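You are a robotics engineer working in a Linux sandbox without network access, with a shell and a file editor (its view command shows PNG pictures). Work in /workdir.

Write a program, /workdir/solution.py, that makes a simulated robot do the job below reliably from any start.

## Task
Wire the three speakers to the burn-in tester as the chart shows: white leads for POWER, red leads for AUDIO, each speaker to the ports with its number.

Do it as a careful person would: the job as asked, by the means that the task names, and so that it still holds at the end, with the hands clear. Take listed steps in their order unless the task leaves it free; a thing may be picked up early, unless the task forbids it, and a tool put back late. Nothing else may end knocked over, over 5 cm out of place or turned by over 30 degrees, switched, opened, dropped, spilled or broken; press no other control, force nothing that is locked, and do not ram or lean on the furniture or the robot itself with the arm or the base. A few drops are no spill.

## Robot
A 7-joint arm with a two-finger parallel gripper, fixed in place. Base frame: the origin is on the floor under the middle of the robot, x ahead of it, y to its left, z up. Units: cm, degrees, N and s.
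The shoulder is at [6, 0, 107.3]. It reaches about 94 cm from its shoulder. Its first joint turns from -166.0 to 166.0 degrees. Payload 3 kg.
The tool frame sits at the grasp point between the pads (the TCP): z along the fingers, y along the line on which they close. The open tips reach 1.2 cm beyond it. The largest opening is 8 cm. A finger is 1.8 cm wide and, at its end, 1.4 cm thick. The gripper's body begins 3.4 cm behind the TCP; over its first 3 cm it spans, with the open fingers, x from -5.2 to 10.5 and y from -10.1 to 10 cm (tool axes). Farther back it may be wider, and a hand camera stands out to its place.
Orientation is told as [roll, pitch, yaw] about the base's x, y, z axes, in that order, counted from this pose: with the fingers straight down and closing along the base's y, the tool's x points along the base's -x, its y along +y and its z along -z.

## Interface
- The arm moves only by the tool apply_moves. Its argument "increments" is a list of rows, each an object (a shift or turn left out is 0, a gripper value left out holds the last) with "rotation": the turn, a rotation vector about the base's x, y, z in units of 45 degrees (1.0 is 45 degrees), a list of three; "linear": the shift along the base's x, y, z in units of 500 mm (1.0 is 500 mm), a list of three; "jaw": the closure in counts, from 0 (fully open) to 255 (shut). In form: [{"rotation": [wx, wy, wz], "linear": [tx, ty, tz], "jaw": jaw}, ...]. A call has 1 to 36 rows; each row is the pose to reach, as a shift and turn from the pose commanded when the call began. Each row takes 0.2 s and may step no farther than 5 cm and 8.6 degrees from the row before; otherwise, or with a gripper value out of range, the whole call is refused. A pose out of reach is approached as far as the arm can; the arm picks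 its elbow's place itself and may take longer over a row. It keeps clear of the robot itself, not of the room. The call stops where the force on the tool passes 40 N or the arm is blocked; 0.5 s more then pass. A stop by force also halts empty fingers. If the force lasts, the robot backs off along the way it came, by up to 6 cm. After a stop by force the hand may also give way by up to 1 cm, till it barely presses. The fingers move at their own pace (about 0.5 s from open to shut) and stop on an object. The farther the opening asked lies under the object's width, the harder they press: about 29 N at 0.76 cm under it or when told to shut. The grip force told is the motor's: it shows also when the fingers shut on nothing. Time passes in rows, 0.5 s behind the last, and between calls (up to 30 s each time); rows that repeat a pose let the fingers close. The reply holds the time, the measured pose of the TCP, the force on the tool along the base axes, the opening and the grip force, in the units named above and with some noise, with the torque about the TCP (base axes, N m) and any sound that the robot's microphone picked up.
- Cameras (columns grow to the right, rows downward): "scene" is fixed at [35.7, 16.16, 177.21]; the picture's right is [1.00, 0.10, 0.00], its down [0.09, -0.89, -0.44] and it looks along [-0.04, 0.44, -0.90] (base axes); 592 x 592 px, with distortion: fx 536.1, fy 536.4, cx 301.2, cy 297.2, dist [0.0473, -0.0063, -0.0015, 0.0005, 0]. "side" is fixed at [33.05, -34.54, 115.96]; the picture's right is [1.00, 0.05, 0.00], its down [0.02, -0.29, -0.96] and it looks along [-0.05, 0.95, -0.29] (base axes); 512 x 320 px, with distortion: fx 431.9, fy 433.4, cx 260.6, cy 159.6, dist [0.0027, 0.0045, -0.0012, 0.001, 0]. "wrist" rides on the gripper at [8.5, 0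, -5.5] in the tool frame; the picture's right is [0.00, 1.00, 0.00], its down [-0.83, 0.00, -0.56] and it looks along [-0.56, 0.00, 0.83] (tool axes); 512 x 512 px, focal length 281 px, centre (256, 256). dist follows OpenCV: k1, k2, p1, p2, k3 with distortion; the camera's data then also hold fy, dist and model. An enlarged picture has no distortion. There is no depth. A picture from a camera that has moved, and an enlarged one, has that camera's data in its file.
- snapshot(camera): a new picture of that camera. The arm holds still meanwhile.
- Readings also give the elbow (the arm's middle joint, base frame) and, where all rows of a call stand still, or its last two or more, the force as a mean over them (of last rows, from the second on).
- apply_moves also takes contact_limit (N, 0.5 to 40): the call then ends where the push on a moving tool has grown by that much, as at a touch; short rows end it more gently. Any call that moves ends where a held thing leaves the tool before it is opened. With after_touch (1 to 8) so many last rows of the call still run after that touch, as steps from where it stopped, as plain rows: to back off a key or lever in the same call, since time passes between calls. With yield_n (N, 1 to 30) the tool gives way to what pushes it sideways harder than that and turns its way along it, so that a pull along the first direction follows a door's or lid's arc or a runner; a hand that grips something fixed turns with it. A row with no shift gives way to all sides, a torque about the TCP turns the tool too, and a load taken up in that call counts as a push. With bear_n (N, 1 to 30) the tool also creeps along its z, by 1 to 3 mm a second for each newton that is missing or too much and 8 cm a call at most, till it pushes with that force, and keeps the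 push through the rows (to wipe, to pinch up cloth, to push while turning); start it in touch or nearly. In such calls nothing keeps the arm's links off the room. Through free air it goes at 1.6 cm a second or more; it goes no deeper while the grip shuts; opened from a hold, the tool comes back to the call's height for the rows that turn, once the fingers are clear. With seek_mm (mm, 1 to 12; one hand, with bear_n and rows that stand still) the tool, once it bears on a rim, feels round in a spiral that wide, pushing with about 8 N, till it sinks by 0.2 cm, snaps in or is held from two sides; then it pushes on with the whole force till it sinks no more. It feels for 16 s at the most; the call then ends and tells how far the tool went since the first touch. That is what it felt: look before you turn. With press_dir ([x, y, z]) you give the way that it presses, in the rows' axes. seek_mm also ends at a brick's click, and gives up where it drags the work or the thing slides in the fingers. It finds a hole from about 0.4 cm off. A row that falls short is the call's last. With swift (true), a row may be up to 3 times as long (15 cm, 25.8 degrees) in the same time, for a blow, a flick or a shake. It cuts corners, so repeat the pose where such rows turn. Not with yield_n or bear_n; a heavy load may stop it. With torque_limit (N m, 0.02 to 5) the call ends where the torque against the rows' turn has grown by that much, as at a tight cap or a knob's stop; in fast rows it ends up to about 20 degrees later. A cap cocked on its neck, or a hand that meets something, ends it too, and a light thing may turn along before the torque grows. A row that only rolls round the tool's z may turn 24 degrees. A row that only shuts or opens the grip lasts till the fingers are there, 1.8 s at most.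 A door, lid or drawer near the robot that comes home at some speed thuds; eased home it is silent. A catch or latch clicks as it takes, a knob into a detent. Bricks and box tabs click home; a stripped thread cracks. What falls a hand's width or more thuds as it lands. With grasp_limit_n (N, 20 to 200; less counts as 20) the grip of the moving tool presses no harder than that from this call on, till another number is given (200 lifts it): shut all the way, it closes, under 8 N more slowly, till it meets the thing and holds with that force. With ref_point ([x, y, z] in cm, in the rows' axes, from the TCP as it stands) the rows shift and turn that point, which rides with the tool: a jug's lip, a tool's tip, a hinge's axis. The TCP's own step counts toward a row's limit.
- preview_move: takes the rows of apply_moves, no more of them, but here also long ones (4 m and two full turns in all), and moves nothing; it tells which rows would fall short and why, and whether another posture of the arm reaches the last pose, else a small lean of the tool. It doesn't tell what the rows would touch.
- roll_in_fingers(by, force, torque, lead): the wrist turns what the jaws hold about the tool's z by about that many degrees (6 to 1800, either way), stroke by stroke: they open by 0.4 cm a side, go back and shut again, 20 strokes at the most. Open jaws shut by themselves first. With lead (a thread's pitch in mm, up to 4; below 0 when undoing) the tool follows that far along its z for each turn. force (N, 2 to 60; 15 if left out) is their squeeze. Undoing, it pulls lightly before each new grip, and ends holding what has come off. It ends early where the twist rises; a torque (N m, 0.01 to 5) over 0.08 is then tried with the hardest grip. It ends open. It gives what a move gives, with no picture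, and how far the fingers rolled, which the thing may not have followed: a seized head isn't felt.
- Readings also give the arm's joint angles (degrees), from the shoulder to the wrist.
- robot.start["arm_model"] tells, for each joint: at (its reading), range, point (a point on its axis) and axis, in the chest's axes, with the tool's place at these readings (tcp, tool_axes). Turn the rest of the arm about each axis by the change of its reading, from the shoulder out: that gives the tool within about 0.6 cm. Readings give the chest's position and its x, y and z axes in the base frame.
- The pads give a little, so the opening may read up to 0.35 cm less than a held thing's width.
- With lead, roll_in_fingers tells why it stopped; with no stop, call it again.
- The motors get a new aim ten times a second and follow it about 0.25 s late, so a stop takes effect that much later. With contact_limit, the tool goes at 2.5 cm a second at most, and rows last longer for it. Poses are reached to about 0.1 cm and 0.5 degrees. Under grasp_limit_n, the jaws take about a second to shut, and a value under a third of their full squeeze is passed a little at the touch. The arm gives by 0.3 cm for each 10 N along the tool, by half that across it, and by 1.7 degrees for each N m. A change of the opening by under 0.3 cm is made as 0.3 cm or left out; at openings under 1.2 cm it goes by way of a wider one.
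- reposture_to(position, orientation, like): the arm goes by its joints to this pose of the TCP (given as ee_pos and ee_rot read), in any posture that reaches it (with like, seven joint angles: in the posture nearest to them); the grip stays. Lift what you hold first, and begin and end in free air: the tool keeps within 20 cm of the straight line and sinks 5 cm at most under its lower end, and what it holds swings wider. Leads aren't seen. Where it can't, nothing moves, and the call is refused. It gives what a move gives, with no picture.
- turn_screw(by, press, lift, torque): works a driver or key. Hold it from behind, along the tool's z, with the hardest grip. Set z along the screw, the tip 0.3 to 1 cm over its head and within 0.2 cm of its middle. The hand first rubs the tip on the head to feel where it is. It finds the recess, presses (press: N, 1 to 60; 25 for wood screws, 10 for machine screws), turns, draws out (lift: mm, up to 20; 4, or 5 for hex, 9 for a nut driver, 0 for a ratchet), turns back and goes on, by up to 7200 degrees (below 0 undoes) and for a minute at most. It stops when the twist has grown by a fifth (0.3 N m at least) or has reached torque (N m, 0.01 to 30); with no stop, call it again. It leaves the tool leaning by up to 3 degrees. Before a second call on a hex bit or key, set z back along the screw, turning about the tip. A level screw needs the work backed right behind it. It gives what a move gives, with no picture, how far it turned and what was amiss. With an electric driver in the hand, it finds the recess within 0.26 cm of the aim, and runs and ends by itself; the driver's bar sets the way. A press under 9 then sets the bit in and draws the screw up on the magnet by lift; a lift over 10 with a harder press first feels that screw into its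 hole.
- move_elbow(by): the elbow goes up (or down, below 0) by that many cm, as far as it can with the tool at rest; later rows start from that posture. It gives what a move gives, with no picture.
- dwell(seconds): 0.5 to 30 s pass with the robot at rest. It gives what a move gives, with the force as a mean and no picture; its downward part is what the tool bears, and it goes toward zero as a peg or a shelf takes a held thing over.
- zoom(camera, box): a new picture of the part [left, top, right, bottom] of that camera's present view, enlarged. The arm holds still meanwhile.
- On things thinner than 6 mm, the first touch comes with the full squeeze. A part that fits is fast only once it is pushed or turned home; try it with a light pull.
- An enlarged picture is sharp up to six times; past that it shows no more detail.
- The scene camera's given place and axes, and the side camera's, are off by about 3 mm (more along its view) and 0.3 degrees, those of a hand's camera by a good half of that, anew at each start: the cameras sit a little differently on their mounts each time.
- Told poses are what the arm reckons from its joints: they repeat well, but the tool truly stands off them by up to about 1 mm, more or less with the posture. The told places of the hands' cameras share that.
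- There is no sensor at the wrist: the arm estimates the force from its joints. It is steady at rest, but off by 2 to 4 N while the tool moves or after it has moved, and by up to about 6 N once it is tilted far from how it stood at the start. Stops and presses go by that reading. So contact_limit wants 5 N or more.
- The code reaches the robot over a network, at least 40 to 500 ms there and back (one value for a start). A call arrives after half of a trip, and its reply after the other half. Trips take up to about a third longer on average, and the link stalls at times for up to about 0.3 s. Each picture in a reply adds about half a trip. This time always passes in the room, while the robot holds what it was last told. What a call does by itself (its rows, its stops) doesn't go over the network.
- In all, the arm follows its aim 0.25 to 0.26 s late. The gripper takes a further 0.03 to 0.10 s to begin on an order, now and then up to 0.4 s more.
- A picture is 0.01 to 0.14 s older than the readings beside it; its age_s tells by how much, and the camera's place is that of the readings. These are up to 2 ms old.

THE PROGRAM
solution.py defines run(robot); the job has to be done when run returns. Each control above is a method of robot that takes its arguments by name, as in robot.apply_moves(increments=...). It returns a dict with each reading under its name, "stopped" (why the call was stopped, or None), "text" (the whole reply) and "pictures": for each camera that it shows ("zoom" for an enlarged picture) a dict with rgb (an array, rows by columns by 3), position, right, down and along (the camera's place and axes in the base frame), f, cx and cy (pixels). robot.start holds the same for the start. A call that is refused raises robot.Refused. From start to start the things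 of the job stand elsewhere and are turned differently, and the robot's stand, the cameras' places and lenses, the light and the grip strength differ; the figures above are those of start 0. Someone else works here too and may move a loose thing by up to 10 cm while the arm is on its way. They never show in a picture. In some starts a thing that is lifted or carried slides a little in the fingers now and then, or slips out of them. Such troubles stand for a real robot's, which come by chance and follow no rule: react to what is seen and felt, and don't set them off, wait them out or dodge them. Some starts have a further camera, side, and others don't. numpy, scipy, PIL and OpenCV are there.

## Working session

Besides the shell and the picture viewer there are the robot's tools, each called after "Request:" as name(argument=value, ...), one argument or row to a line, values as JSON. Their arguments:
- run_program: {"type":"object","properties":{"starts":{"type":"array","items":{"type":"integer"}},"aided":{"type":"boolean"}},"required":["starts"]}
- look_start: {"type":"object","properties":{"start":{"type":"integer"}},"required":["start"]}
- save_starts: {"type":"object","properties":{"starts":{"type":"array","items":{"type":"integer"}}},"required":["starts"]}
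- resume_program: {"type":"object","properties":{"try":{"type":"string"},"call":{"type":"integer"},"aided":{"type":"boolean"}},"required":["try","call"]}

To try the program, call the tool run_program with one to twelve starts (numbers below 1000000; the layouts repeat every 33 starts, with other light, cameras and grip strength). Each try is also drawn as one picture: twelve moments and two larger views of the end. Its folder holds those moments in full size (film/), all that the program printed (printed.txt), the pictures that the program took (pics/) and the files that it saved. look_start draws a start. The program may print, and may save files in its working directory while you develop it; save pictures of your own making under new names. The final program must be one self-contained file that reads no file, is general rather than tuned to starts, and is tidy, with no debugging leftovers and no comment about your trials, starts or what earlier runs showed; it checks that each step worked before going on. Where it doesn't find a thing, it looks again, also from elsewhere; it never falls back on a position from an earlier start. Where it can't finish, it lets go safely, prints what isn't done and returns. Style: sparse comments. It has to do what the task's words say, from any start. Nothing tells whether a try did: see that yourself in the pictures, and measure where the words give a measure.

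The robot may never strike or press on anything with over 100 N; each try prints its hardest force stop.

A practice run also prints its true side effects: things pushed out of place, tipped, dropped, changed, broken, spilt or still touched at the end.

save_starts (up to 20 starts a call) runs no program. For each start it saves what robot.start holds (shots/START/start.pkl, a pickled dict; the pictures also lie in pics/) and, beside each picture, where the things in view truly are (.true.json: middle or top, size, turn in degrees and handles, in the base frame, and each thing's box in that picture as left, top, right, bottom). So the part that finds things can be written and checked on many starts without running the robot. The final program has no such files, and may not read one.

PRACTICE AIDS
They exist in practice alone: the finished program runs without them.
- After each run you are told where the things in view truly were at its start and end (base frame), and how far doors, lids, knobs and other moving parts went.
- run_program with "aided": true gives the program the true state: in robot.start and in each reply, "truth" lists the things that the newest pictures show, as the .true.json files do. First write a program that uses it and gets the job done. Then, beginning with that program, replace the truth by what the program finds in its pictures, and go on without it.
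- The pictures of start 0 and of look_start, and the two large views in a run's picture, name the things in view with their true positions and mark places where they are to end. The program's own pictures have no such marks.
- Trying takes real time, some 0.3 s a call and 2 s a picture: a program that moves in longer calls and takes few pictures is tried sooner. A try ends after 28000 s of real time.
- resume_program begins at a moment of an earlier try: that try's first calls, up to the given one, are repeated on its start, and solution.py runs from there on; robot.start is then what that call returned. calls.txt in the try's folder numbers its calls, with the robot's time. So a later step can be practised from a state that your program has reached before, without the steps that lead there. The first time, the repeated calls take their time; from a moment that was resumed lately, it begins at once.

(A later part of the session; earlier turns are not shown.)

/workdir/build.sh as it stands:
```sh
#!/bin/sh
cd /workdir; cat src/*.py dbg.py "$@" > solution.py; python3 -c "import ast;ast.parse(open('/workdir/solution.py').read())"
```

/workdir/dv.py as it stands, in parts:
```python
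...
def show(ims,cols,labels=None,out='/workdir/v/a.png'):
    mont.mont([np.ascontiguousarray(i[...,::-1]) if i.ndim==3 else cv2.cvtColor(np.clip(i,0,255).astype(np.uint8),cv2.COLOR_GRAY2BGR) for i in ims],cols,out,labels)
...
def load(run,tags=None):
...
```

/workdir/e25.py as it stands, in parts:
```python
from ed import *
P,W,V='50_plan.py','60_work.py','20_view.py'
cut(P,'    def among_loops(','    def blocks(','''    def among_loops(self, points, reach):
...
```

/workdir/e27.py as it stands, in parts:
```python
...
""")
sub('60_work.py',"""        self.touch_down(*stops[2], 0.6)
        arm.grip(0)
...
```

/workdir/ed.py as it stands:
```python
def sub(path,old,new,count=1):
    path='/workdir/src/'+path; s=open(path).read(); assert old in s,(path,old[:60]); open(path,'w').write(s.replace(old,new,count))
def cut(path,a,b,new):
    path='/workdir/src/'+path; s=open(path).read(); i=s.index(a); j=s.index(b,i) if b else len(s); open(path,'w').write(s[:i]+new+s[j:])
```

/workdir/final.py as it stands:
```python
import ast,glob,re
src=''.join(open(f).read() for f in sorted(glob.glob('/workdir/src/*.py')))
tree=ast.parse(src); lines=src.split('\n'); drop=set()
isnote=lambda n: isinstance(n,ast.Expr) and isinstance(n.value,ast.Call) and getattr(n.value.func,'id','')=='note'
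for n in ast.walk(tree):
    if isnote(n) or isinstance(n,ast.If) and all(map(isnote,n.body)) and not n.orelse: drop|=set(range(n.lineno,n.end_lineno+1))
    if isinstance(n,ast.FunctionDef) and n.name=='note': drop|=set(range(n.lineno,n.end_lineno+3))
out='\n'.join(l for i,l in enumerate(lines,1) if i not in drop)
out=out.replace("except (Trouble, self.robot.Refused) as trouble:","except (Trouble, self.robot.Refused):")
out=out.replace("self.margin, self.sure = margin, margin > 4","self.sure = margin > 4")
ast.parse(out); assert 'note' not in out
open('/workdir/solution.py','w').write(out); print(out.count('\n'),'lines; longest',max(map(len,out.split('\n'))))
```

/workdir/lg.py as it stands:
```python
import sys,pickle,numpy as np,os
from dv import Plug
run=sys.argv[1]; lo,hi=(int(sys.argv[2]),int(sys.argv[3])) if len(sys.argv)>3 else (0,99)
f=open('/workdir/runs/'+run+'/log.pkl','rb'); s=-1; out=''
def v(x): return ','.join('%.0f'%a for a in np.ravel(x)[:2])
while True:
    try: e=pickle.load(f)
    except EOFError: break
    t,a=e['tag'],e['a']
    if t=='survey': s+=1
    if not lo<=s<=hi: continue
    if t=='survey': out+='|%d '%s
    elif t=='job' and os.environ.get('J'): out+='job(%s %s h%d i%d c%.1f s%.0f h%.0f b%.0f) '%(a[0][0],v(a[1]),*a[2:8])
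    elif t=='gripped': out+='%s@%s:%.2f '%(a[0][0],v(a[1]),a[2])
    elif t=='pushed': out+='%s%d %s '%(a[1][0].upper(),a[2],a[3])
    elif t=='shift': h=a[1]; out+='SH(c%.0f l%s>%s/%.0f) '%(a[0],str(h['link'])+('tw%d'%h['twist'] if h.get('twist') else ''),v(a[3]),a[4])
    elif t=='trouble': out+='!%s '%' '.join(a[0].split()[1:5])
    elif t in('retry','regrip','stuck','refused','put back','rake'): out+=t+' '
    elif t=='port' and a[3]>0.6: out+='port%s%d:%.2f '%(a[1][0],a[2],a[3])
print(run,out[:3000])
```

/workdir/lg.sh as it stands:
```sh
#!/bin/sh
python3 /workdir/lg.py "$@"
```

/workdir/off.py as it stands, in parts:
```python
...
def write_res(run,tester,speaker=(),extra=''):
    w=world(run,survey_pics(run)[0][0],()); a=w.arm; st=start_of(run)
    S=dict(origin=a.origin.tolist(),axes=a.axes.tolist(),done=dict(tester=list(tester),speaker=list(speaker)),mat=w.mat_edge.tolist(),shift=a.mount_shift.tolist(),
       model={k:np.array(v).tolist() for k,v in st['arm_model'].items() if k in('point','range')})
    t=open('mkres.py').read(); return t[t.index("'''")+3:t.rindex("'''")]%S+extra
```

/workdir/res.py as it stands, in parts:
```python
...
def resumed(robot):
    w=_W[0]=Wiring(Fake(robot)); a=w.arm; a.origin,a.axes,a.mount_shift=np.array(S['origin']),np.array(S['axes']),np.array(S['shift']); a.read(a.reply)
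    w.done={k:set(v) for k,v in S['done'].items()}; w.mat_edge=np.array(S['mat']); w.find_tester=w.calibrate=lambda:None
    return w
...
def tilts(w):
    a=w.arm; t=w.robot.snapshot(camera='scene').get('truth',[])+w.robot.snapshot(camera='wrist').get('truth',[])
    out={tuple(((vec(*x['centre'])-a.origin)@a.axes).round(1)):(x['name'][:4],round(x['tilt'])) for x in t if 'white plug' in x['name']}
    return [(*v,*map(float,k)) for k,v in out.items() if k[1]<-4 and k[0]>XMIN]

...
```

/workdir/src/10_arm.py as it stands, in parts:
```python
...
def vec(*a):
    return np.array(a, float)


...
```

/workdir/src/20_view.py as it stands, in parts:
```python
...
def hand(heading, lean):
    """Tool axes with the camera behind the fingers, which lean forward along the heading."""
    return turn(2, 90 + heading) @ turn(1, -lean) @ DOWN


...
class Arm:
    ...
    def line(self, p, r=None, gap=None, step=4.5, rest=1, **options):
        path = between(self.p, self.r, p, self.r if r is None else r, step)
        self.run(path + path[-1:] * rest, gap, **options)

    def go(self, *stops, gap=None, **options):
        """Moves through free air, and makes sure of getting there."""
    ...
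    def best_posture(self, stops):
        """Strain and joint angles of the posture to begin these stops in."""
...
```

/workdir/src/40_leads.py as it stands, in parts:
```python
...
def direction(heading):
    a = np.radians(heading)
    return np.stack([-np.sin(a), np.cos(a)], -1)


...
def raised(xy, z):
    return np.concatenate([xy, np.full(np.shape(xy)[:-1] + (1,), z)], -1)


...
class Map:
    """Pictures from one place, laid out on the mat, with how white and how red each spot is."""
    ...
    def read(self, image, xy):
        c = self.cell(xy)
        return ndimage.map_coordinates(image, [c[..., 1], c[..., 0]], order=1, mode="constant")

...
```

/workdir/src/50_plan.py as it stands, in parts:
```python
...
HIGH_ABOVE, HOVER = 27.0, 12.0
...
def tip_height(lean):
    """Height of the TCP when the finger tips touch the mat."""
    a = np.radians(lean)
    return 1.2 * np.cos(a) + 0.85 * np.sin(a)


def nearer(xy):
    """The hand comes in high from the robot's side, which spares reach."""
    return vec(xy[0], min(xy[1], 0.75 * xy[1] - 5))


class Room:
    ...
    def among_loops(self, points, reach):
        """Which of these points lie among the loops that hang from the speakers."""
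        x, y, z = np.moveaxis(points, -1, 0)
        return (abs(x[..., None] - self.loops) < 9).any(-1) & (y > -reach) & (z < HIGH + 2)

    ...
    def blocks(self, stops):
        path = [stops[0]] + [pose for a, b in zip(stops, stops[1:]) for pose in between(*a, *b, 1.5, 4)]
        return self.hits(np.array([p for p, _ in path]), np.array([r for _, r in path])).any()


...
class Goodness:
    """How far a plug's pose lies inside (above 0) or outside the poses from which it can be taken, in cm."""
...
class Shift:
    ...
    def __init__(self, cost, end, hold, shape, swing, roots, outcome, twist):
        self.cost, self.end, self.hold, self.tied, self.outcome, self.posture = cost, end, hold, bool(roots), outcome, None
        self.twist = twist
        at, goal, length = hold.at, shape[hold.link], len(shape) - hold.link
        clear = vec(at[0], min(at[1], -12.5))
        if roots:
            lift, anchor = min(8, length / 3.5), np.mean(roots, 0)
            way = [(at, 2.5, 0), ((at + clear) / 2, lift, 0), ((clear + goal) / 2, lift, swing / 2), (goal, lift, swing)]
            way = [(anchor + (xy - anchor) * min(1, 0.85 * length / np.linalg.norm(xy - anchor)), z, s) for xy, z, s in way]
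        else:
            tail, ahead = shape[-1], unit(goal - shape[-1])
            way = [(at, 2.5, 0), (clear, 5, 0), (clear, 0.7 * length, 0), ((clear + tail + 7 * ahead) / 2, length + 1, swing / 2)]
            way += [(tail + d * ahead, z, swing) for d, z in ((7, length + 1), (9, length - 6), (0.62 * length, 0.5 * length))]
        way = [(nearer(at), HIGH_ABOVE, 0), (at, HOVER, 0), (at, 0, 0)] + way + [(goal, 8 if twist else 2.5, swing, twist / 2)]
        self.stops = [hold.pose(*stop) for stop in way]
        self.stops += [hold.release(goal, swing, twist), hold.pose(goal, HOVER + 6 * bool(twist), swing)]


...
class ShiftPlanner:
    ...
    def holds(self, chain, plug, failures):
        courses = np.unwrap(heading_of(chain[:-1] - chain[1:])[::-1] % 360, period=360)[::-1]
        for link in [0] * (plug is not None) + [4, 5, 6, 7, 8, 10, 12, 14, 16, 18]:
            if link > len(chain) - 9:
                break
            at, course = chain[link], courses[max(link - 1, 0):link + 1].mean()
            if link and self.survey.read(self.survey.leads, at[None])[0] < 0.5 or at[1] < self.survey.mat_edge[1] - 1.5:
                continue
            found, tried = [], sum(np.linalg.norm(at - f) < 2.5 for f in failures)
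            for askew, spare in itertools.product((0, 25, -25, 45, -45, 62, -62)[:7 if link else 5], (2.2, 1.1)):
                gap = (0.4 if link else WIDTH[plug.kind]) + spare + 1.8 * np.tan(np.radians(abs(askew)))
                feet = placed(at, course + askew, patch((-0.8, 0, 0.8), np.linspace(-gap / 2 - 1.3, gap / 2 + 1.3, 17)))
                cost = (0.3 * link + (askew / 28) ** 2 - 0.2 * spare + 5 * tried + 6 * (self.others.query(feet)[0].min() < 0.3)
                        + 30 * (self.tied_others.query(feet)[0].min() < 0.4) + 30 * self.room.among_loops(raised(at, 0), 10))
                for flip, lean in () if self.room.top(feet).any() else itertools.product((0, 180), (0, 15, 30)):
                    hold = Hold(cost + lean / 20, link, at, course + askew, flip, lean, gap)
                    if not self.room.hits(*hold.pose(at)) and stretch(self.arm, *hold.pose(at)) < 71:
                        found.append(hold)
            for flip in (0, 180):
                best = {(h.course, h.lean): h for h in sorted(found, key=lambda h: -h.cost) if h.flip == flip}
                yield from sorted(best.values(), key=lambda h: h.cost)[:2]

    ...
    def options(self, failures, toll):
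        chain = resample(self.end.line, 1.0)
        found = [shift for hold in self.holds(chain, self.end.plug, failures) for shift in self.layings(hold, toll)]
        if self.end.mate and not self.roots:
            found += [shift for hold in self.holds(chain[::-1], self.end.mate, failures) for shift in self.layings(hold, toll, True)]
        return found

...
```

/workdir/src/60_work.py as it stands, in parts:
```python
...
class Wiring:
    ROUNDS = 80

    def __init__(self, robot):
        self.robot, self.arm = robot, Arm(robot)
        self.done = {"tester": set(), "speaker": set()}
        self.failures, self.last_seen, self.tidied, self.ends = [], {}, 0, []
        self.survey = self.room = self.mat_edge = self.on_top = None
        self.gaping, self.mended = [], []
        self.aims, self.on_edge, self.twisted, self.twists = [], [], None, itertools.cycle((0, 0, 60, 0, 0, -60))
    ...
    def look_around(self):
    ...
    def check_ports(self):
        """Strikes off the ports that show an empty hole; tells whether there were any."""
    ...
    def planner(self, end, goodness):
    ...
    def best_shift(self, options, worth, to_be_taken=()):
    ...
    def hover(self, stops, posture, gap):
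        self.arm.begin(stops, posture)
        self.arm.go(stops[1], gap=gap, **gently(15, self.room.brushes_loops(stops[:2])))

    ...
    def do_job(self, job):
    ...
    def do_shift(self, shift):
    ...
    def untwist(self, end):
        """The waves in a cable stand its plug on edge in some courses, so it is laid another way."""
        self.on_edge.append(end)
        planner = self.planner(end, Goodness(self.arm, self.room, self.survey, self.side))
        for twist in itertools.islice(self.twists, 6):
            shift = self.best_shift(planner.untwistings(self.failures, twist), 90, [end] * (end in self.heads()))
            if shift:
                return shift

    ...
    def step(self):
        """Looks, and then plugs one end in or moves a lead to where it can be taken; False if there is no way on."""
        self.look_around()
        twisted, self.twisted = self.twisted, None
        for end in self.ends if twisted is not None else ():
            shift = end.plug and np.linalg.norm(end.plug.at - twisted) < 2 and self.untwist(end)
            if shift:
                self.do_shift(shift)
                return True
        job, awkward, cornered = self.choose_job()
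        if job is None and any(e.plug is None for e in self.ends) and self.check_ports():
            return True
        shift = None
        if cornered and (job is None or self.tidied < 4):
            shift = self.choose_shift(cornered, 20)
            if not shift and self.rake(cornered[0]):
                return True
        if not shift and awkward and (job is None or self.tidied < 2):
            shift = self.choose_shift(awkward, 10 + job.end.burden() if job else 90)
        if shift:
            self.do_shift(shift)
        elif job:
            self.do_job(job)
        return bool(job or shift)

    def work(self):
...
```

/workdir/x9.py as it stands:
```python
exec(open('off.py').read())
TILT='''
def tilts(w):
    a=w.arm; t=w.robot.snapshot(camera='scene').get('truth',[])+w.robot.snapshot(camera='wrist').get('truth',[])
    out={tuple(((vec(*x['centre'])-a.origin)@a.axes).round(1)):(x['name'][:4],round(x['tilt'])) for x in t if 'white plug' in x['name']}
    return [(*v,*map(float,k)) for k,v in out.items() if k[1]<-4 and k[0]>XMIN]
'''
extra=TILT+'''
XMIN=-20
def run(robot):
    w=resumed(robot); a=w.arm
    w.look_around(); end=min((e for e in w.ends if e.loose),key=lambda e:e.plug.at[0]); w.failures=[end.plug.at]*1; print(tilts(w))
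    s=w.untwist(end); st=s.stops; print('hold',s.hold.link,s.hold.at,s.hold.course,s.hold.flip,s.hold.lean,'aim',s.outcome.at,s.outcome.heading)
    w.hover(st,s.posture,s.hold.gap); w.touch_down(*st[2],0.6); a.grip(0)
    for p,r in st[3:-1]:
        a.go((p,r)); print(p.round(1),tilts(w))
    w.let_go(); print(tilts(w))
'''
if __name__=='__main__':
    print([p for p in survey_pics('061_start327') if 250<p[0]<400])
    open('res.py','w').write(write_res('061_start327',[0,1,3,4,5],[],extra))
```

```bash
cd /workdir && cat > x10.py <<'EOF'
exec(open('off.py').read())
exec(open('x9.py').read().split("extra=")[0].split("\n",1)[1])
ROLL='''
def roll_over(w,end,way):
    a=w.arm; plug=end.plug; best=None
    for flip,lean in itertools.product((0,180),(0,15)):
        r=hand(plug.heading+flip,lean); side=raised(way*direction(plug.heading+90),0); floor=raised(plug.at,tip_height(lean))
        st=[(raised(nearer(plug.at),HIGH_ABOVE),r),(raised(plug.at,HOVER),r),(floor+2.2*Z-0.6*side,r),(floor+0.8*Z+2*side,r)]
        s,q=a.best_posture(st)
        if not w.room.blocks(st) and (best is None or s<best[0]): best=s,q,st,floor,side,r
    s,q,st,floor,side,r=best; print('strain',s)
    w.hover(st,q,0); a.go(st[2],contact_limit=15)
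    a.line(floor+0.8*Z-0.6*side,r,step=0.15,rest=0,contact_limit=5); h=a.p[2]-floor[2]; print('touch',h,a.force,tilts(w))
    p=a.p.copy()
    for k in range(1,7):
        th=np.radians(15*k); t=0.8
        x=h*np.sin(th)-t*np.cos(th)+t; z=min(h*np.cos(th)+t*np.sin(th),h+0.12)-0.05
        a.line(raised(p[:2],floor[2]+z)+x*side,r); print(k,a.force,tilts(w))
    a.line(a.p+3*Z); print('free',tilts(w)); a.line(raised(a.p[:2],HOVER)); a.line(raised(nearer(a.p),HIGH_ABOVE))
'''
extra=TILT+ROLL+'''
XMIN=-20
def run(robot):
    w=resumed(robot); a=w.arm
    w.look_around(); end=min((e for e in w.ends if e.loose),key=lambda e:e.plug.at[0]); print(tilts(w))
    roll_over(w,end,1); w.look_around(); print(tilts(w))
'''
if __name__=='__main__':
    open('res.py','w').write(write_res('061_start327',[0,1,3,4,5],[],extra))
EOF
python3 x10.py && ./build.sh res.py
```

```text
(no output)
```

Request:
resume_program(
  try="061_start327",
  call=316,
  aided=true,
)

```text
start 327: the program ran to its end; ended at 531 s after 44 calls; force stops 1, the hardest at 47 N; side effects: none; picture: runs/064_start327/film.png
truly, at the start (base frame, cm): white power lead middle [11.1, 49.7, 74.2]; wide white plug middle [0.1, 60.1, 74.4], turned 47.0 degrees; slim white plug middle [22.1, 39.4, 74.4], turned -133.0 degrees; red audio lead middle [40.8, 23.6, 74.2]; red plug middle [29.5, 34.1, 74.5], turned 47.0 degrees; red plug middle [52.1, 13.1, 74.5], turned -133.0 degrees; white power lead middle [21.2, 59.3, 74.2]; wide white plug middle [8.9, 68.1, 74.4], turned 54.0 degrees; slim white plug middle [33.4, 50.5, 74.4], turned -126.0 degrees; red audio lead middle [47.7, 24.8, 74.2]; red plug middle [36.7, 35.6, 74.5], turned 43.0 degrees; red plug middle [59.0,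 14.3, 74.5], turned -132.0 degrees; white power lead middle [16.1, 55.0, 74.2]; wide white plug middle [5.2, 65.5, 74.4], turned 46.0 degrees; slim white plug middle [26.9, 44.6, 74.4], turned -134.0 degrees; red audio lead middle [41.4, 34.3, 74.3]
truly, at the end (base frame, cm): white power lead middle [33.7, 36.8, 75.1]; wide white plug middle [20.4, 43.9, 74.9], turned 142.0 degrees; slim white plug middle [47.2, 30.2, 74.7], turned 155.0 degrees; red audio lead middle [39.9, 32.2, 74.8]; red plug middle [45.6, 19.5, 74.5], turned -135.0 degrees; red plug middle [44.5, 45.2, 77.0], turned -45.0 degrees; white power lead middle [16.1, 56.1, 75.0]; wide white plug middle [29.0, 60.3, 77.0], turned -45.0 degrees; slim white plug middle [2.7, 60.6, 74.4], turned 55.0 degrees; red audio lead middle [46.0, 29.2, 74.9]; red plug middle [47.7, 41.9, 77.0], turned -45.0 degrees; red plug middle [55.5, 19.0, 74.5], turned -117.0 degrees; white power lead middle [20.1, 51.8, 75.0]; wide white plug middle [32.3, 57.0, 76.9], turned -45.0 degrees; slim white plug middle [8.7, 57.8, 74.7], turned 26.0 degrees; red audio lead middle [35.1, 35.7, 74.9]
[('wide', 84, -7.5, -18.9, 0.9), ('slim', 88, 21.2, -9.7, 0.7)]
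strain 0.6058429589231487
touch 1.6614693916090661 [-0.07 -0.21 -0.1 ] [('wide', 90, -7.5, -18.9, 0.8), ('slim', 87, 21.2, -9.7, 0.7)]
1 [ 0.35 -0.64 -1.6 ] [('wide', 89, -7.6, -18.9, 0.8), ('slim', 87, 21.2, -9.7, 0.7)]
2 [-0.71  0.43  0.4 ] [('wide', 87, -7.6, -18.9, 0.9), ('slim', 87, 21.2, -9.7, 0.7)]
3 [-0.28  0.   -1.3 ] [('wide', 88, -7.5, -19.0, 0.8), ('slim', 87, 21.2, -9.7, 0.7)]
4 [-1.83  2.27  4.4 ] [('wide', 90, -7.6, -19.1, 0.8), ('slim', 87, 21.1, -9.7, 0.7)]
5 [-2.88  6.3  21.3 ] [('wide', 90, -7.5, -19.1, 0.9), ('slim', 87, 21.1, -9.7, 0.7)]
6 [ 0.7  -0.99 -1.2 ] [('wide', 90, -7.6, -18.9, 0.8), ('slim', 87, 21.1, -9.7, 0.7)]
free [('wide', 86, -7.6, -18.9, 0.9), ('slim', 87, 21.1, -9.7, 0.7)]
[('wide', 86, -7.6, -18.9, 0.9), ('slim', 87, 21.1, -9.7, 0.7)]
```

```bash
cd /workdir && cat > e28.py <<'EOF'
from ed import *
sub('50_plan.py',"""            way = [(at, 2.5, 0), (clear, 5, 0), (clear, 0.7 * length, 0), ((clear + tail + 7 * ahead) / 2, length + 1, swing / 2)]
            way += [(tail + d * ahead, z, swing) for d, z in ((7, length + 1), (9, length - 6), (0.62 * length, 0.5 * length))]
        way = [(nearer(at), HIGH_ABOVE, 0), (at, HOVER, 0), (at, 0, 0)] + way + [(goal, 8 if twist else 2.5, swing, twist / 2)]
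""","""            descent = [(7, length + 1), (9, length - 6), (0.62 * length, 0.5 * length)]
            if hold.link > 5:  # the drooping plug is landed ahead and drawn back, or it would fold under
                descent.append((length + 0.45 * hold.link - 2.3, 0.8 * hold.link))
            way = [(at, 2.5, 0), (clear, 5, 0), (clear, 0.7 * length, 0), ((clear + tail + 7 * ahead) / 2, length + 1, swing / 2)]
            way += [(tail + d * ahead, z, swing, twist) for d, z in descent]
        way = [(nearer(at), HIGH_ABOVE, 0), (at, HOVER, 0), (at, 0, 0)] + way + [(goal, 8 if twist else 2.5, swing, twist)]
""")
sub('50_plan.py',"""            found, tried = [], sum(np.linalg.norm(at - f) < 2.5 for f in failures)
""","""            found, tried = [], sum(np.linalg.norm(at - f) < 2.5 for f in failures)
            rolls = link > 0 and self.end.colour == "white"  # a pinched cable may roll and stand its flat plugs on edge
""")
sub('50_plan.py',"""                cost = (0.3 * link + (askew / 28) ** 2 - 0.2 * spare + 5 * tried + 6 * (self.others.query(feet)[0].min() < 0.3)
                        + 30 * (self.tied_others.query(feet)[0].min() < 0.4) + 30 * self.room.among_loops(raised(at, 0), 10))
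""","""                cost = (0.3 * link + 5 * rolls + (askew / 28) ** 2 - 0.2 * spare + 5 * tried
                        + 6 * (self.others.query(feet)[0].min() < 0.3) + 30 * (self.tied_others.query(feet)[0].min() < 0.4)
                        + 30 * self.room.among_loops(raised(at, 0), 10))
""")
sub('60_work.py','''        """The waves in a cable stand its plug on edge in some courses, so it is laid another way."""
''','''        """A loose lead on edge is rolled over. The waves in a tied one stand it on edge in some courses, so it is laid anew."""
''')
sub('60_work.py',"""        for twist in itertools.islice(self.twists, 6):
""","""        rolls = 60 * (-1) ** len(self.on_edge) * vec(1, -1) if end.loose else ()
        for twist in itertools.chain(rolls, itertools.islice(self.twists, 6)):
""")
EOF
python3 e28.py && cat > x11.py <<'EOF'
exec(open('off.py').read())
exec(open('x9.py').read().split("extra=")[0].split("\n",1)[1])
extra=TILT+'''
XMIN=-20
def run(robot):
    w=resumed(robot); a=w.arm
    w.look_around(); end=min((e for e in w.ends if e.loose),key=lambda e:e.plug.at[0]); w.failures=[end.plug.at]*1; print(tilts(w))
    s=w.untwist(end); st=s.stops; print('hold',s.hold.link,s.twist,s.cost,s.hold.at,s.hold.course,s.hold.flip,s.hold.lean,'aim',s.outcome.at,s.outcome.heading)
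    w.do_shift(s); w.look_around(); print(tilts(w))
    for want in (8,12):
        end=max((e for e in w.ends if e.loose),key=lambda e:e.plug.kind=='wide'); pl=w.planner(end,Goodness(a,w.room,w.survey,w.side))
        s=w.best_shift([o for o in pl.options([],0) if o.hold.link==want and np.linalg.norm(o.hold.at-end.plug.at)<want+1],90)
        print('hold',s.hold.link,s.cost,s.hold.at,'aim',s.outcome.at,s.outcome.heading); w.do_shift(s); w.look_around(); print(tilts(w))
'''
if __name__=='__main__':
    open('res.py','w').write(write_res('061_start327',[0,1,3,4,5],[],extra))
EOF
python3 x11.py && ./build.sh res.py
```

```text
(no output)
```

Request:
resume_program(
  try="061_start327",
  call=316,
  aided=true,
)

```text
start 327: the program ran to its end; ended at 603 s after 68 calls; force stops 0; side effects: none; picture: runs/065_start327/film.png
truly, at the start (base frame, cm): white power lead middle [11.1, 49.7, 74.2]; wide white plug middle [0.1, 60.1, 74.4], turned 47.0 degrees; slim white plug middle [22.1, 39.4, 74.4], turned -133.0 degrees; red audio lead middle [40.8, 23.6, 74.2]; red plug middle [29.5, 34.1, 74.5], turned 47.0 degrees; red plug middle [52.1, 13.1, 74.5], turned -133.0 degrees; white power lead middle [21.2, 59.3, 74.2]; wide white plug middle [8.9, 68.1, 74.4], turned 54.0 degrees; slim white plug middle [33.4, 50.5, 74.4], turned -126.0 degrees; red audio lead middle [47.7, 24.8, 74.2]; red plug middle [36.7, 35.6, 74.5], turned 43.0 degrees; red plug middle [59.0, 14.3, 74.5], turned -132.0 degrees; white power lead middle [16.1, 55.0, 74.2]; wide white plug middle [5.2, 65.5, 74.4], turned 46.0 degrees; slim white plug middle [26.9, 44.6, 74.4], turned -134.0 degrees; red audio lead middle [41.4, 34.3, 74.3]
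truly, at the end (base frame, cm): white power lead middle [38.5, 30.2, 74.9]; wide white plug middle [32.1, 38.8, 74.5], turned 137.0 degrees; slim white plug middle [51.6, 23.2, 74.4], turned 65.0 degrees; red audio lead middle [39.9, 32.2, 74.8]; red plug middle [45.2, 19.0, 74.5], turned -138.0 degrees; red plug middle [44.5, 45.2, 77.0], turned -45.0 degrees; white power lead middle [16.1, 56.1, 75.0]; wide white plug middle [29.0, 60.3, 77.0], turned -45.0 degrees; slim white plug middle [2.7, 60.6, 74.4], turned 55.0 degrees; red audio lead middle [39.8, 31.4, 75.1]; red plug middle [47.7, 41.9, 77.0], turned -45.0 degrees; red plug middle [45.1, 21.0, 74.6], turned -123.0 degrees; white power lead middle [20.1, 51.8, 75.0]; wide white plug middle [32.3, 57.0, 76.9], turned -45.0 degrees; slim white plug middle [8.7, 57.8, 74.7], turned 26.0 degrees; red audio lead middle [34.9, 36.0, 74.8]
[('wide', 84, -7.5, -18.9, 0.9), ('slim', 88, 21.2, -9.7, 0.7)]
hold 0 -60.0 11.536199150558183 [ -7.72 -19.02] 96.28673202847898 0 0 aim [ -5. -11.] 75.0
[('wide', 90, -4.1, -9.0, 0.4), ('slim', 87, 22.5, -20.1, 0.5)]
hold 8 8.842125821911125 [  0.79 -15.  ] aim [ -5. -19.] 105.00000000000006
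[('wide', 76, -5.3, -17.7, 1.1), ('slim', 90, 23.3, -9.2, 0.6)]
hold 12 49.13400809405244 [  6.44 -15.99] aim [  0. -19.] 105.00000000000006
[('wide', 90, 4.3, -14.3, 0.5), ('slim', 90, 29.1, -11.6, 0.4)]
```

```bash
cd /workdir && cat > t57.py <<'EOF'
# surveys of a debug run: t57.py RUN [indices] [cols]
from dv import *
L=load(sys.argv[1],['survey']); idx=eval('[%s]'%sys.argv[2]) if len(sys.argv)>2 and sys.argv[2] else range(len(L)); ims=[];lab=[]
for i in idx:
    e=L[i]; m=Map(e['a'][2],(-38,42),(-28,4),0.13,e['mat_edge']); ims.append(np.clip(m.rgb[::-1],0,255).astype(np.uint8)); lab.append('%d n%d'%(i,e['n']))
print(len(L)); show(ims,int(sys.argv[3]) if len(sys.argv)>3 else 2,lab)
EOF
python3 t57.py 065_start327
```

```text
4
```

View /workdir/v/a.png

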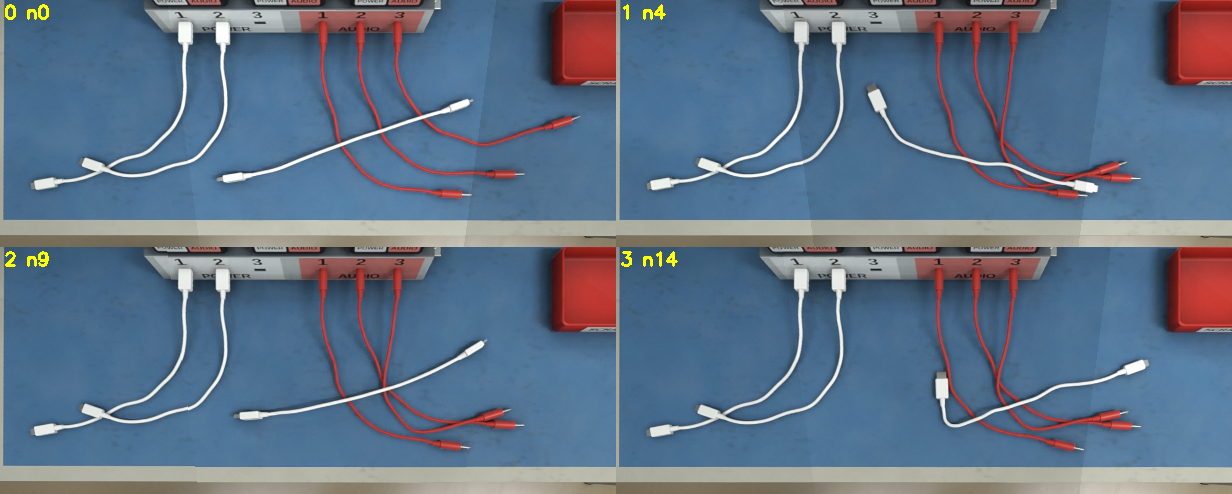

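```bash
cd /workdir && cat > e29.py <<'EOF'
from ed import *
sub('50_plan.py',"""                descent.append((length + 0.45 * hold.link - 2.3, 0.8 * hold.link))
""","""                descent.append((length + 0.4 * hold.link - 2, 0))
""")
sub('50_plan.py',"[(tail + d * ahead, z, swing, twist) for d, z in descent]","[(tail + d * ahead, max(z, hold.link), swing, twist) for d, z in descent]")
sub('60_work.py',"ROUNDS = 80","ROUNDS = 100")
sub('60_work.py',"""        elif job:
            self.do_job(job)
        return bool(job or shift)
""","""        elif job and not (self.disturbed() and self.check_ports()):
            self.do_job(job)
        return bool(job or shift)

    def disturbed(self):
        \"\"\"Whether a plug may have been pulled out of a speaker, and could be taken for another.\"\"\"
        return self.done["speaker"] and (self.failures or any(e.port is None for e in self.ends))
""")
EOF
python3 e29.py && sed -i 's/for want in (8,12)/for want in (12,10,14)/' x11.py && python3 x11.py && ./build.sh res.py
```

```text
(no output)
```

Request:
resume_program(
  try="061_start327",
  call=316,
  aided=true,
)

```text
start 327: the program ran to its end; ended at 642 s after 88 calls; force stops 0; side effects: none; picture: runs/066_start327/film.png
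truly, at the start (base frame, cm): white power lead middle [11.1, 49.7, 74.2]; wide white plug middle [0.1, 60.1, 74.4], turned 47.0 degrees; slim white plug middle [22.1, 39.4, 74.4], turned -133.0 degrees; red audio lead middle [40.8, 23.6, 74.2]; red plug middle [29.5, 34.1, 74.5], turned 47.0 degrees; red plug middle [52.1, 13.1, 74.5], turned -133.0 degrees; white power lead middle [21.2, 59.3, 74.2]; wide white plug middle [8.9, 68.1, 74.4], turned 54.0 degrees; slim white plug middle [33.4, 50.5, 74.4], turned -126.0 degrees; red audio lead middle [47.7, 24.8, 74.2]; red plug middle [36.7, 35.6, 74.5], turned 43.0 degrees; red plug middle [59.0, 14.3, 74.5], turned -132.0 degrees; white power lead middle [16.1, 55.0, 74.2]; wide white plug middle [5.2, 65.5, 74.4], turned 46.0 degrees; slim white plug middle [26.9, 44.6, 74.4], turned -134.0 degrees; red audio lead middle [41.4, 34.3, 74.3]
truly, at the end (base frame, cm): white power lead middle [44.0, 32.4, 75.4]; wide white plug middle [49.7, 21.2, 74.4], turned -15.0 degrees; slim white plug middle [33.8, 33.3, 74.4], turned -24.0 degrees; red audio lead middle [40.0, 32.0, 74.8]; red plug middle [45.1, 18.8, 74.5], turned -138.0 degrees; red plug middle [44.5, 45.2, 77.0], turned -45.0 degrees; white power lead middle [16.1, 56.1, 75.0]; wide white plug middle [29.0, 60.3, 77.0], turned -45.0 degrees; slim white plug middle [2.7, 60.6, 74.4], turned 55.0 degrees; red audio lead middle [39.9, 31.0, 75.0]; red plug middle [47.7, 41.9, 77.0], turned -45.0 degrees; red plug middle [45.2, 20.7, 74.6], turned -118.0 degrees; white power lead middle [20.1, 51.8, 75.0]; wide white plug middle [32.3, 57.0, 76.9], turned -45.0 degrees; slim white plug middle [8.7, 57.8, 74.7], turned 26.0 degrees; red audio lead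 middle [34.8, 35.8, 74.9]
[('wide', 84, -7.5, -18.9, 0.9), ('slim', 88, 21.2, -9.7, 0.7)]
hold 0 -60.0 11.538151059257384 [ -7.72 -19.02] 96.32657014949163 0 0 aim [ -5. -11.] 75.0
[('wide', 90, -4.1, -9.5, 0.4), ('slim', 87, 22.5, -20.3, 0.5)]
hold 12 11.178952664372819 [  4.54 -16.51] aim [ -5. -19.] 105.00000000000006
[('wide', 90, -4.9, -16.4, 0.4), ('slim', 90, 24.3, -12.7, 0.4)]
hold 10 11.136050403797547 [  4.72 -17.36] aim [  0. -19.] 105.00000000000006
[('wide', 81, -0.2, -17.3, 1.0), ('slim', 90, 29.3, -11.6, 0.6)]
hold 14 49.73716749532294 [ 13.54 -14.93] aim [ 30. -11.] -74.99999999999999
[('wide', 90, 29.2, -14.3, 0.4), ('slim', 90, 9.4, -17.0, 0.4)]
```

```bash
cd /workdir && python3 t57.py 066_start327
```

```text
5
```

View /workdir/v/a.png

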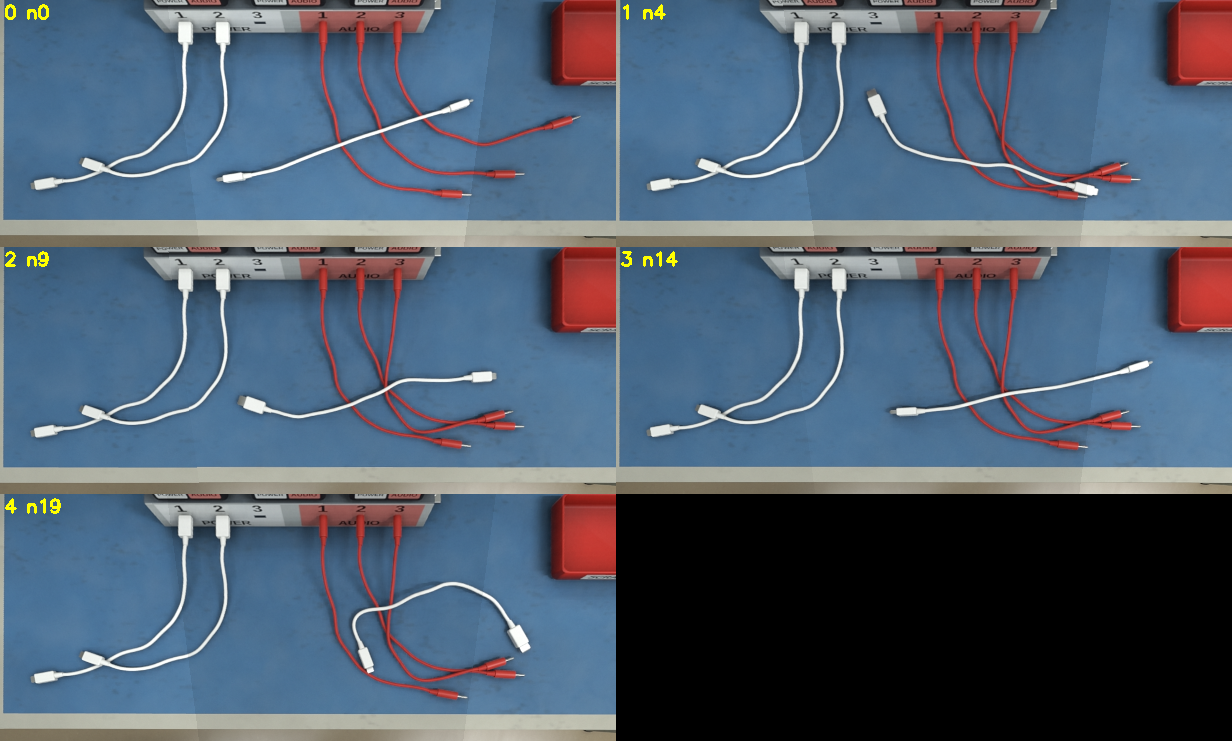

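```bash
cd /workdir && cat > x12.py <<'EOF'
exec(open('off.py').read())
Wiring.find_layers=lambda self:None
open('res.py','w').write(write_res('061_start328',[0,1,2,4,5],[],'\nNR=16\n'))
EOF
python3 x12.py && ./build.sh res.py
```

```text
(no output)
```

Request:
resume_program(
  try="061_start328",
  call=259,
)

```text
start 328: the program ran to its end; ended at 1269 s after 428 calls; force stops 0; side effects: none; picture: runs/067_start328/film.png
truly, at the start (base frame, cm): white power lead middle [40.8, 48.5, 74.2]; wide white plug middle [40.5, 63.6, 74.4], turned 1.0 degrees; slim white plug middle [41.1, 33.5, 74.4], turned -179.0 degrees; red audio lead middle [48.3, 1.7, 74.2]; red plug middle [46.0, 17.0, 74.5], turned 8.0 degrees; red plug middle [50.5, -13.5, 74.5], turned -172.0 degrees; white power lead middle [45.8, 47.7, 74.2]; wide white plug middle [45.9, 62.8, 74.4], turned 0.0 degrees; slim white plug middle [45.7, 32.6, 74.4], turned 180.0 degrees; red audio lead middle [53.0, 18.0, 74.2]; red plug middle [55.7, 33.2, 74.5], turned -10.0 degrees; red plug middle [50.4, 2.8, 74.5], turned 170.0 degrees; white power lead middle [60.4, 38.0, 74.2]; wide white plug middle [64.2, 52.6, 74.4], turned -15.0 degrees; slim white plug middle [56.5, 23.5, 74.4], turned 165.0 degrees; red audio lead middle [64.9, 2.8, 74.2]
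truly, at the end (base frame, cm): white power lead middle [56.9, 24.5, 78.7]; wide white plug middle [63.1, 32.9, 77.0], turned -90.0 degrees; slim white plug middle [63.0, 19.7, 83.8], turned -89.0 degrees; red audio lead middle [54.9, 15.8, 79.8]; red plug middle [63.4, 15.9, 77.0], turned -90.0 degrees; red plug middle [63.4, 15.9, 83.8], turned -90.0 degrees; white power lead middle [55.4, 32.7, 79.4]; wide white plug middle [63.1, 37.5, 77.0], turned -89.0 degrees; slim white plug middle [63.0, 30.9, 83.8], turned -91.0 degrees; red audio lead middle [56.7, 33.5, 78.4]; red plug middle [63.4, 38.3, 83.7], turned -90.0 degrees; red plug middle [63.4, 25.1, 77.0], turned -90.0 degrees; white power lead middle [55.1, 42.2, 79.0]; wide white plug middle [63.1, 42.1, 77.0], turned -89.0 degrees; slim white plug middle [63.0, 42.1, 83.8], turned -90.0 degrees; red audio lead middle [55.3, 24.5, 79.2]
DONE 12
```

```bash
cd /workdir && ./lg.sh 067_start328; python3 t57.py 067_start328 "" 3
```

```text
067_start328 |0 SH(c8 l0>28,-8/-40) c@34,-13:0.87 |1 SH(c11 l0>34,-13/-82) c@28,-8:0.90 |2 SH(c13 l4>31,-8/-54) c@30,-15:0.21 |3 SH(c14 l0>25,-15/-40) c@31,-8:0.90 |4 SH(c11 l4>2,-19/105) c@22,-13:0.24 |5 r@4,-19:0.84 T3 home |6 s@-19,-22:1.17 S2 home |7 s@-26,-19:1.14 S1 home |8 s@-32,-14:1.17 S0 home |9 SH(c6 l5>27,-10/-82) c@14,-21:0.27 |10 r@26,-11:0.84 S3 home |11 SH(c8 l0>23,-14/-54) c@28,-19:0.87 |12 r@23,-14:0.87 S4 home |13 r@31,-16:0.84 S5 home 
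14
```

View /workdir/v/a.png

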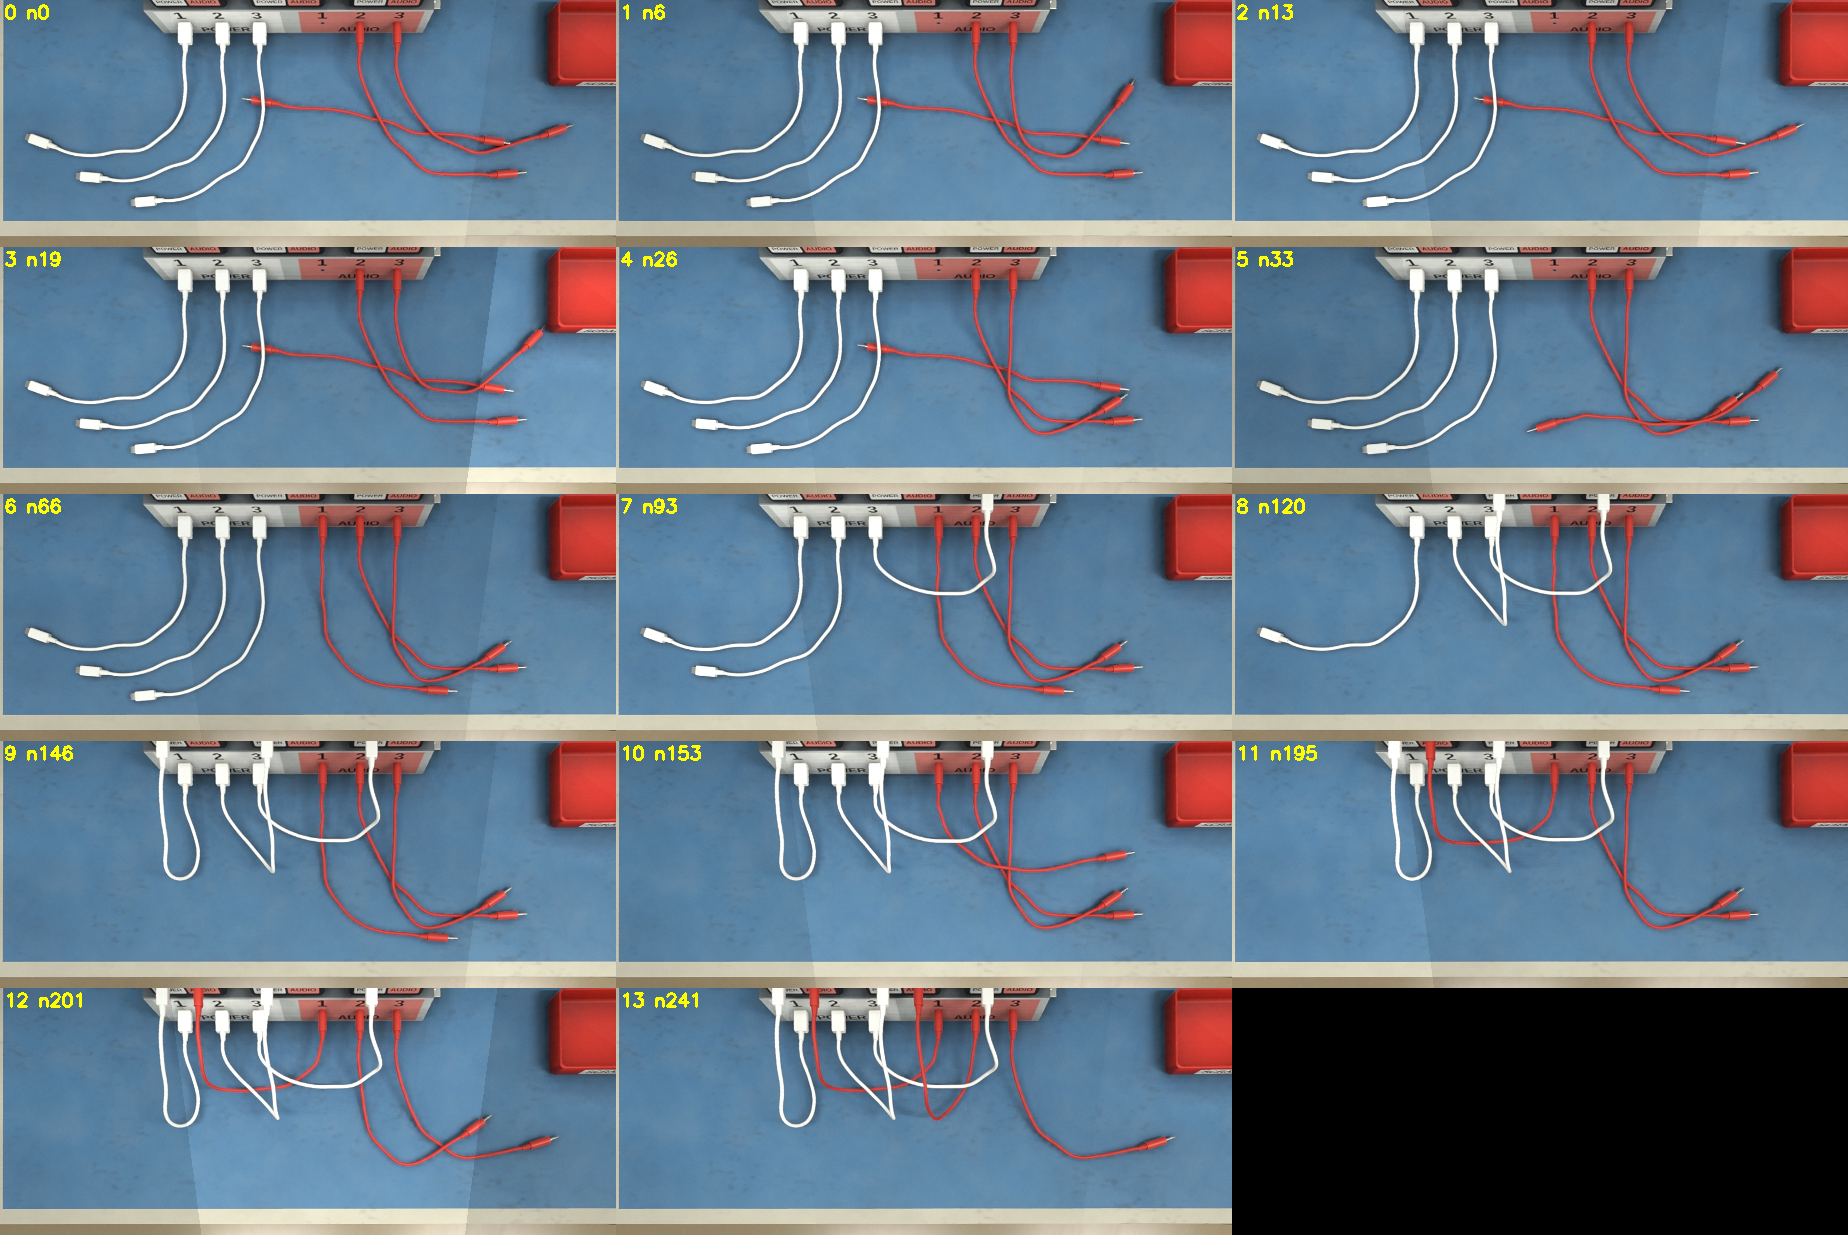

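```bash
cd /workdir && python3 final.py && cp solution.py keep_final3.py && diff keep_final2.py solution.py; python3 -m pyflakes solution.py 2>/dev/null
```

```text
1719 lines; longest 133
709c709
<         self.loose = self.sure and port is None
---
>         self.loose = port is None and (self.sure or plug is None)
790c790,810
<     return ends + [End(colour, None, traces[a][0][::-1], ports[a]) for a in range(first) if a not in pairs]
---
>     ends += [End(colour, None, traces[a][0][::-1], ports[a]) for a in range(first) if a not in pairs]
>     if loose and all(e.port is not None for e in ends):
>         ends += stray_lead(survey, colour, np.concatenate([seated.data] + [resample(e.line, 0.2) for e in ends]))
>     return ends
> 
> 
> def stray_lead(survey, colour, known):
>     """A loose lead whose plugs are both covered, traced from the longest piece that no other lead accounts for."""
>     inked, points = survey.ink[colour] > 0.6, np.stack([survey.x, survey.y], -1)
>     inked[inked] = cKDTree(known).query(points[inked])[0] > 1
>     labels, _ = ndimage.label(inked, np.ones((3, 3)))
>     piece = points[labels == 1 + np.bincount(labels.ravel(), minlength=2)[1:].argmax()]
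>     if len(piece) * survey.step ** 2 < 1.5:
>         return []
>     near = piece[np.linalg.norm(piece - piece[np.linalg.norm(piece - piece.mean(0), axis=1).argmin()], axis=1) < 1]
>     heading = heading_of(np.linalg.svd(near - near.mean(0))[2][0])
>     one, other = (survey.trace(colour, near.mean(0), heading + half_turn, [])[0] for half_turn in (0, 180))
>     line, count = resample(np.r_[one[::-1], other[1:]], 0.5), int((CABLE + 2 * NECK + BODY) / 0.5)
>     worth = survey.read(survey.leads, line) - 0.5 * (cKDTree(known).query(line)[0] < 0.4)
>     begin = np.convolve(worth, np.ones(count), "valid").argmax()
>     return [End(colour, None, line[begin:begin + count])]
1050a1071,1073
>             descent = [(7, length + 1), (9, length - 6), (0.62 * length, 0.5 * length)]
>             if hold.link > 5:  # the drooping plug is landed ahead and drawn back, or it would fold under
>                 descent.append((length + 0.4 * hold.link - 2, 0))
1052,1053c1075,1076
<             way += [(tail + d * ahead, z, swing) for d, z in ((7, length + 1), (9, length - 6), (0.62 * length, 0.5 * length))]
<         way = [(nearer(at), HIGH_ABOVE, 0), (at, HOVER, 0), (at, 0, 0)] + way + [(goal, 8 if twist else 2.5, swing, twist / 2)]
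---
>             way += [(tail + d * ahead, max(z, hold.link), swing, twist) for d, z in descent]
>         way = [(nearer(at), HIGH_ABOVE, 0), (at, HOVER, 0), (at, 0, 0)] + way + [(goal, 8 if twist else 2.5, swing, twist)]
1112a1136
>             rolls = link > 0 and self.end.colour == "white"  # a pinched cable may roll and stand its flat plugs on edge
1116,1117c1140,1142
<                 cost = (0.3 * link + (askew / 28) ** 2 - 0.2 * spare + 5 * tried + 6 * (self.others.query(feet)[0].min() < 0.3)
<                         + 30 * (self.tied_others.query(feet)[0].min() < 0.4) + 30 * self.room.among_loops(raised(at, 0), 10))
---
>                 cost = (0.3 * link + 5 * rolls + (askew / 28) ** 2 - 0.2 * spare + 5 * tried
>                         + 6 * (self.others.query(feet)[0].min() < 0.3) + 30 * (self.tied_others.query(feet)[0].min() < 0.4)
>                         + 30 * self.room.among_loops(raised(at, 0), 10))
1161c1186
<     ROUNDS = 80
---
>     ROUNDS = 100
1538a1564,1574
>     def pinch(self, gap):
>         """A cable may arch over the mat, so fingers that shut on nothing try again higher up."""
>         arm = self.arm
>         for _ in range(3):
>             arm.grip(0)
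>             if arm.holding:
>                 return
>             arm.grip(gap)
>             arm.line(arm.p + 1.3 * Z)
>         raise Trouble("the fingers missed the lead")
> 
1545,1547c1581
<         arm.grip(0)
<         if not arm.holding:
<             raise Trouble("the fingers missed the lead")
---
>         self.pinch(shift.hold.gap)
1588c1622
<         """The waves in a cable stand its plug on edge in some courses, so it is laid another way."""
---
>         """A loose lead on edge is rolled over. The waves in a tied one stand it on edge in some courses, so it is laid anew."""
1591c1625,1626
<         for twist in itertools.islice(self.twists, 6):
---
>         rolls = 60 * (-1) ** len(self.on_edge) * vec(1, -1) if end.loose else ()
>         for twist in itertools.chain(rolls, itertools.islice(self.twists, 6)):
1646c1681
<         elif job:
---
>         elif job and not (self.disturbed() and self.check_ports()):
1648a1684,1687
> 
>     def disturbed(self):
>         """Whether a plug may have been pulled out of a speaker, and could be taken for another."""
>         return self.done["speaker"] and (self.failures or any(e.port is None for e in self.ends))
```

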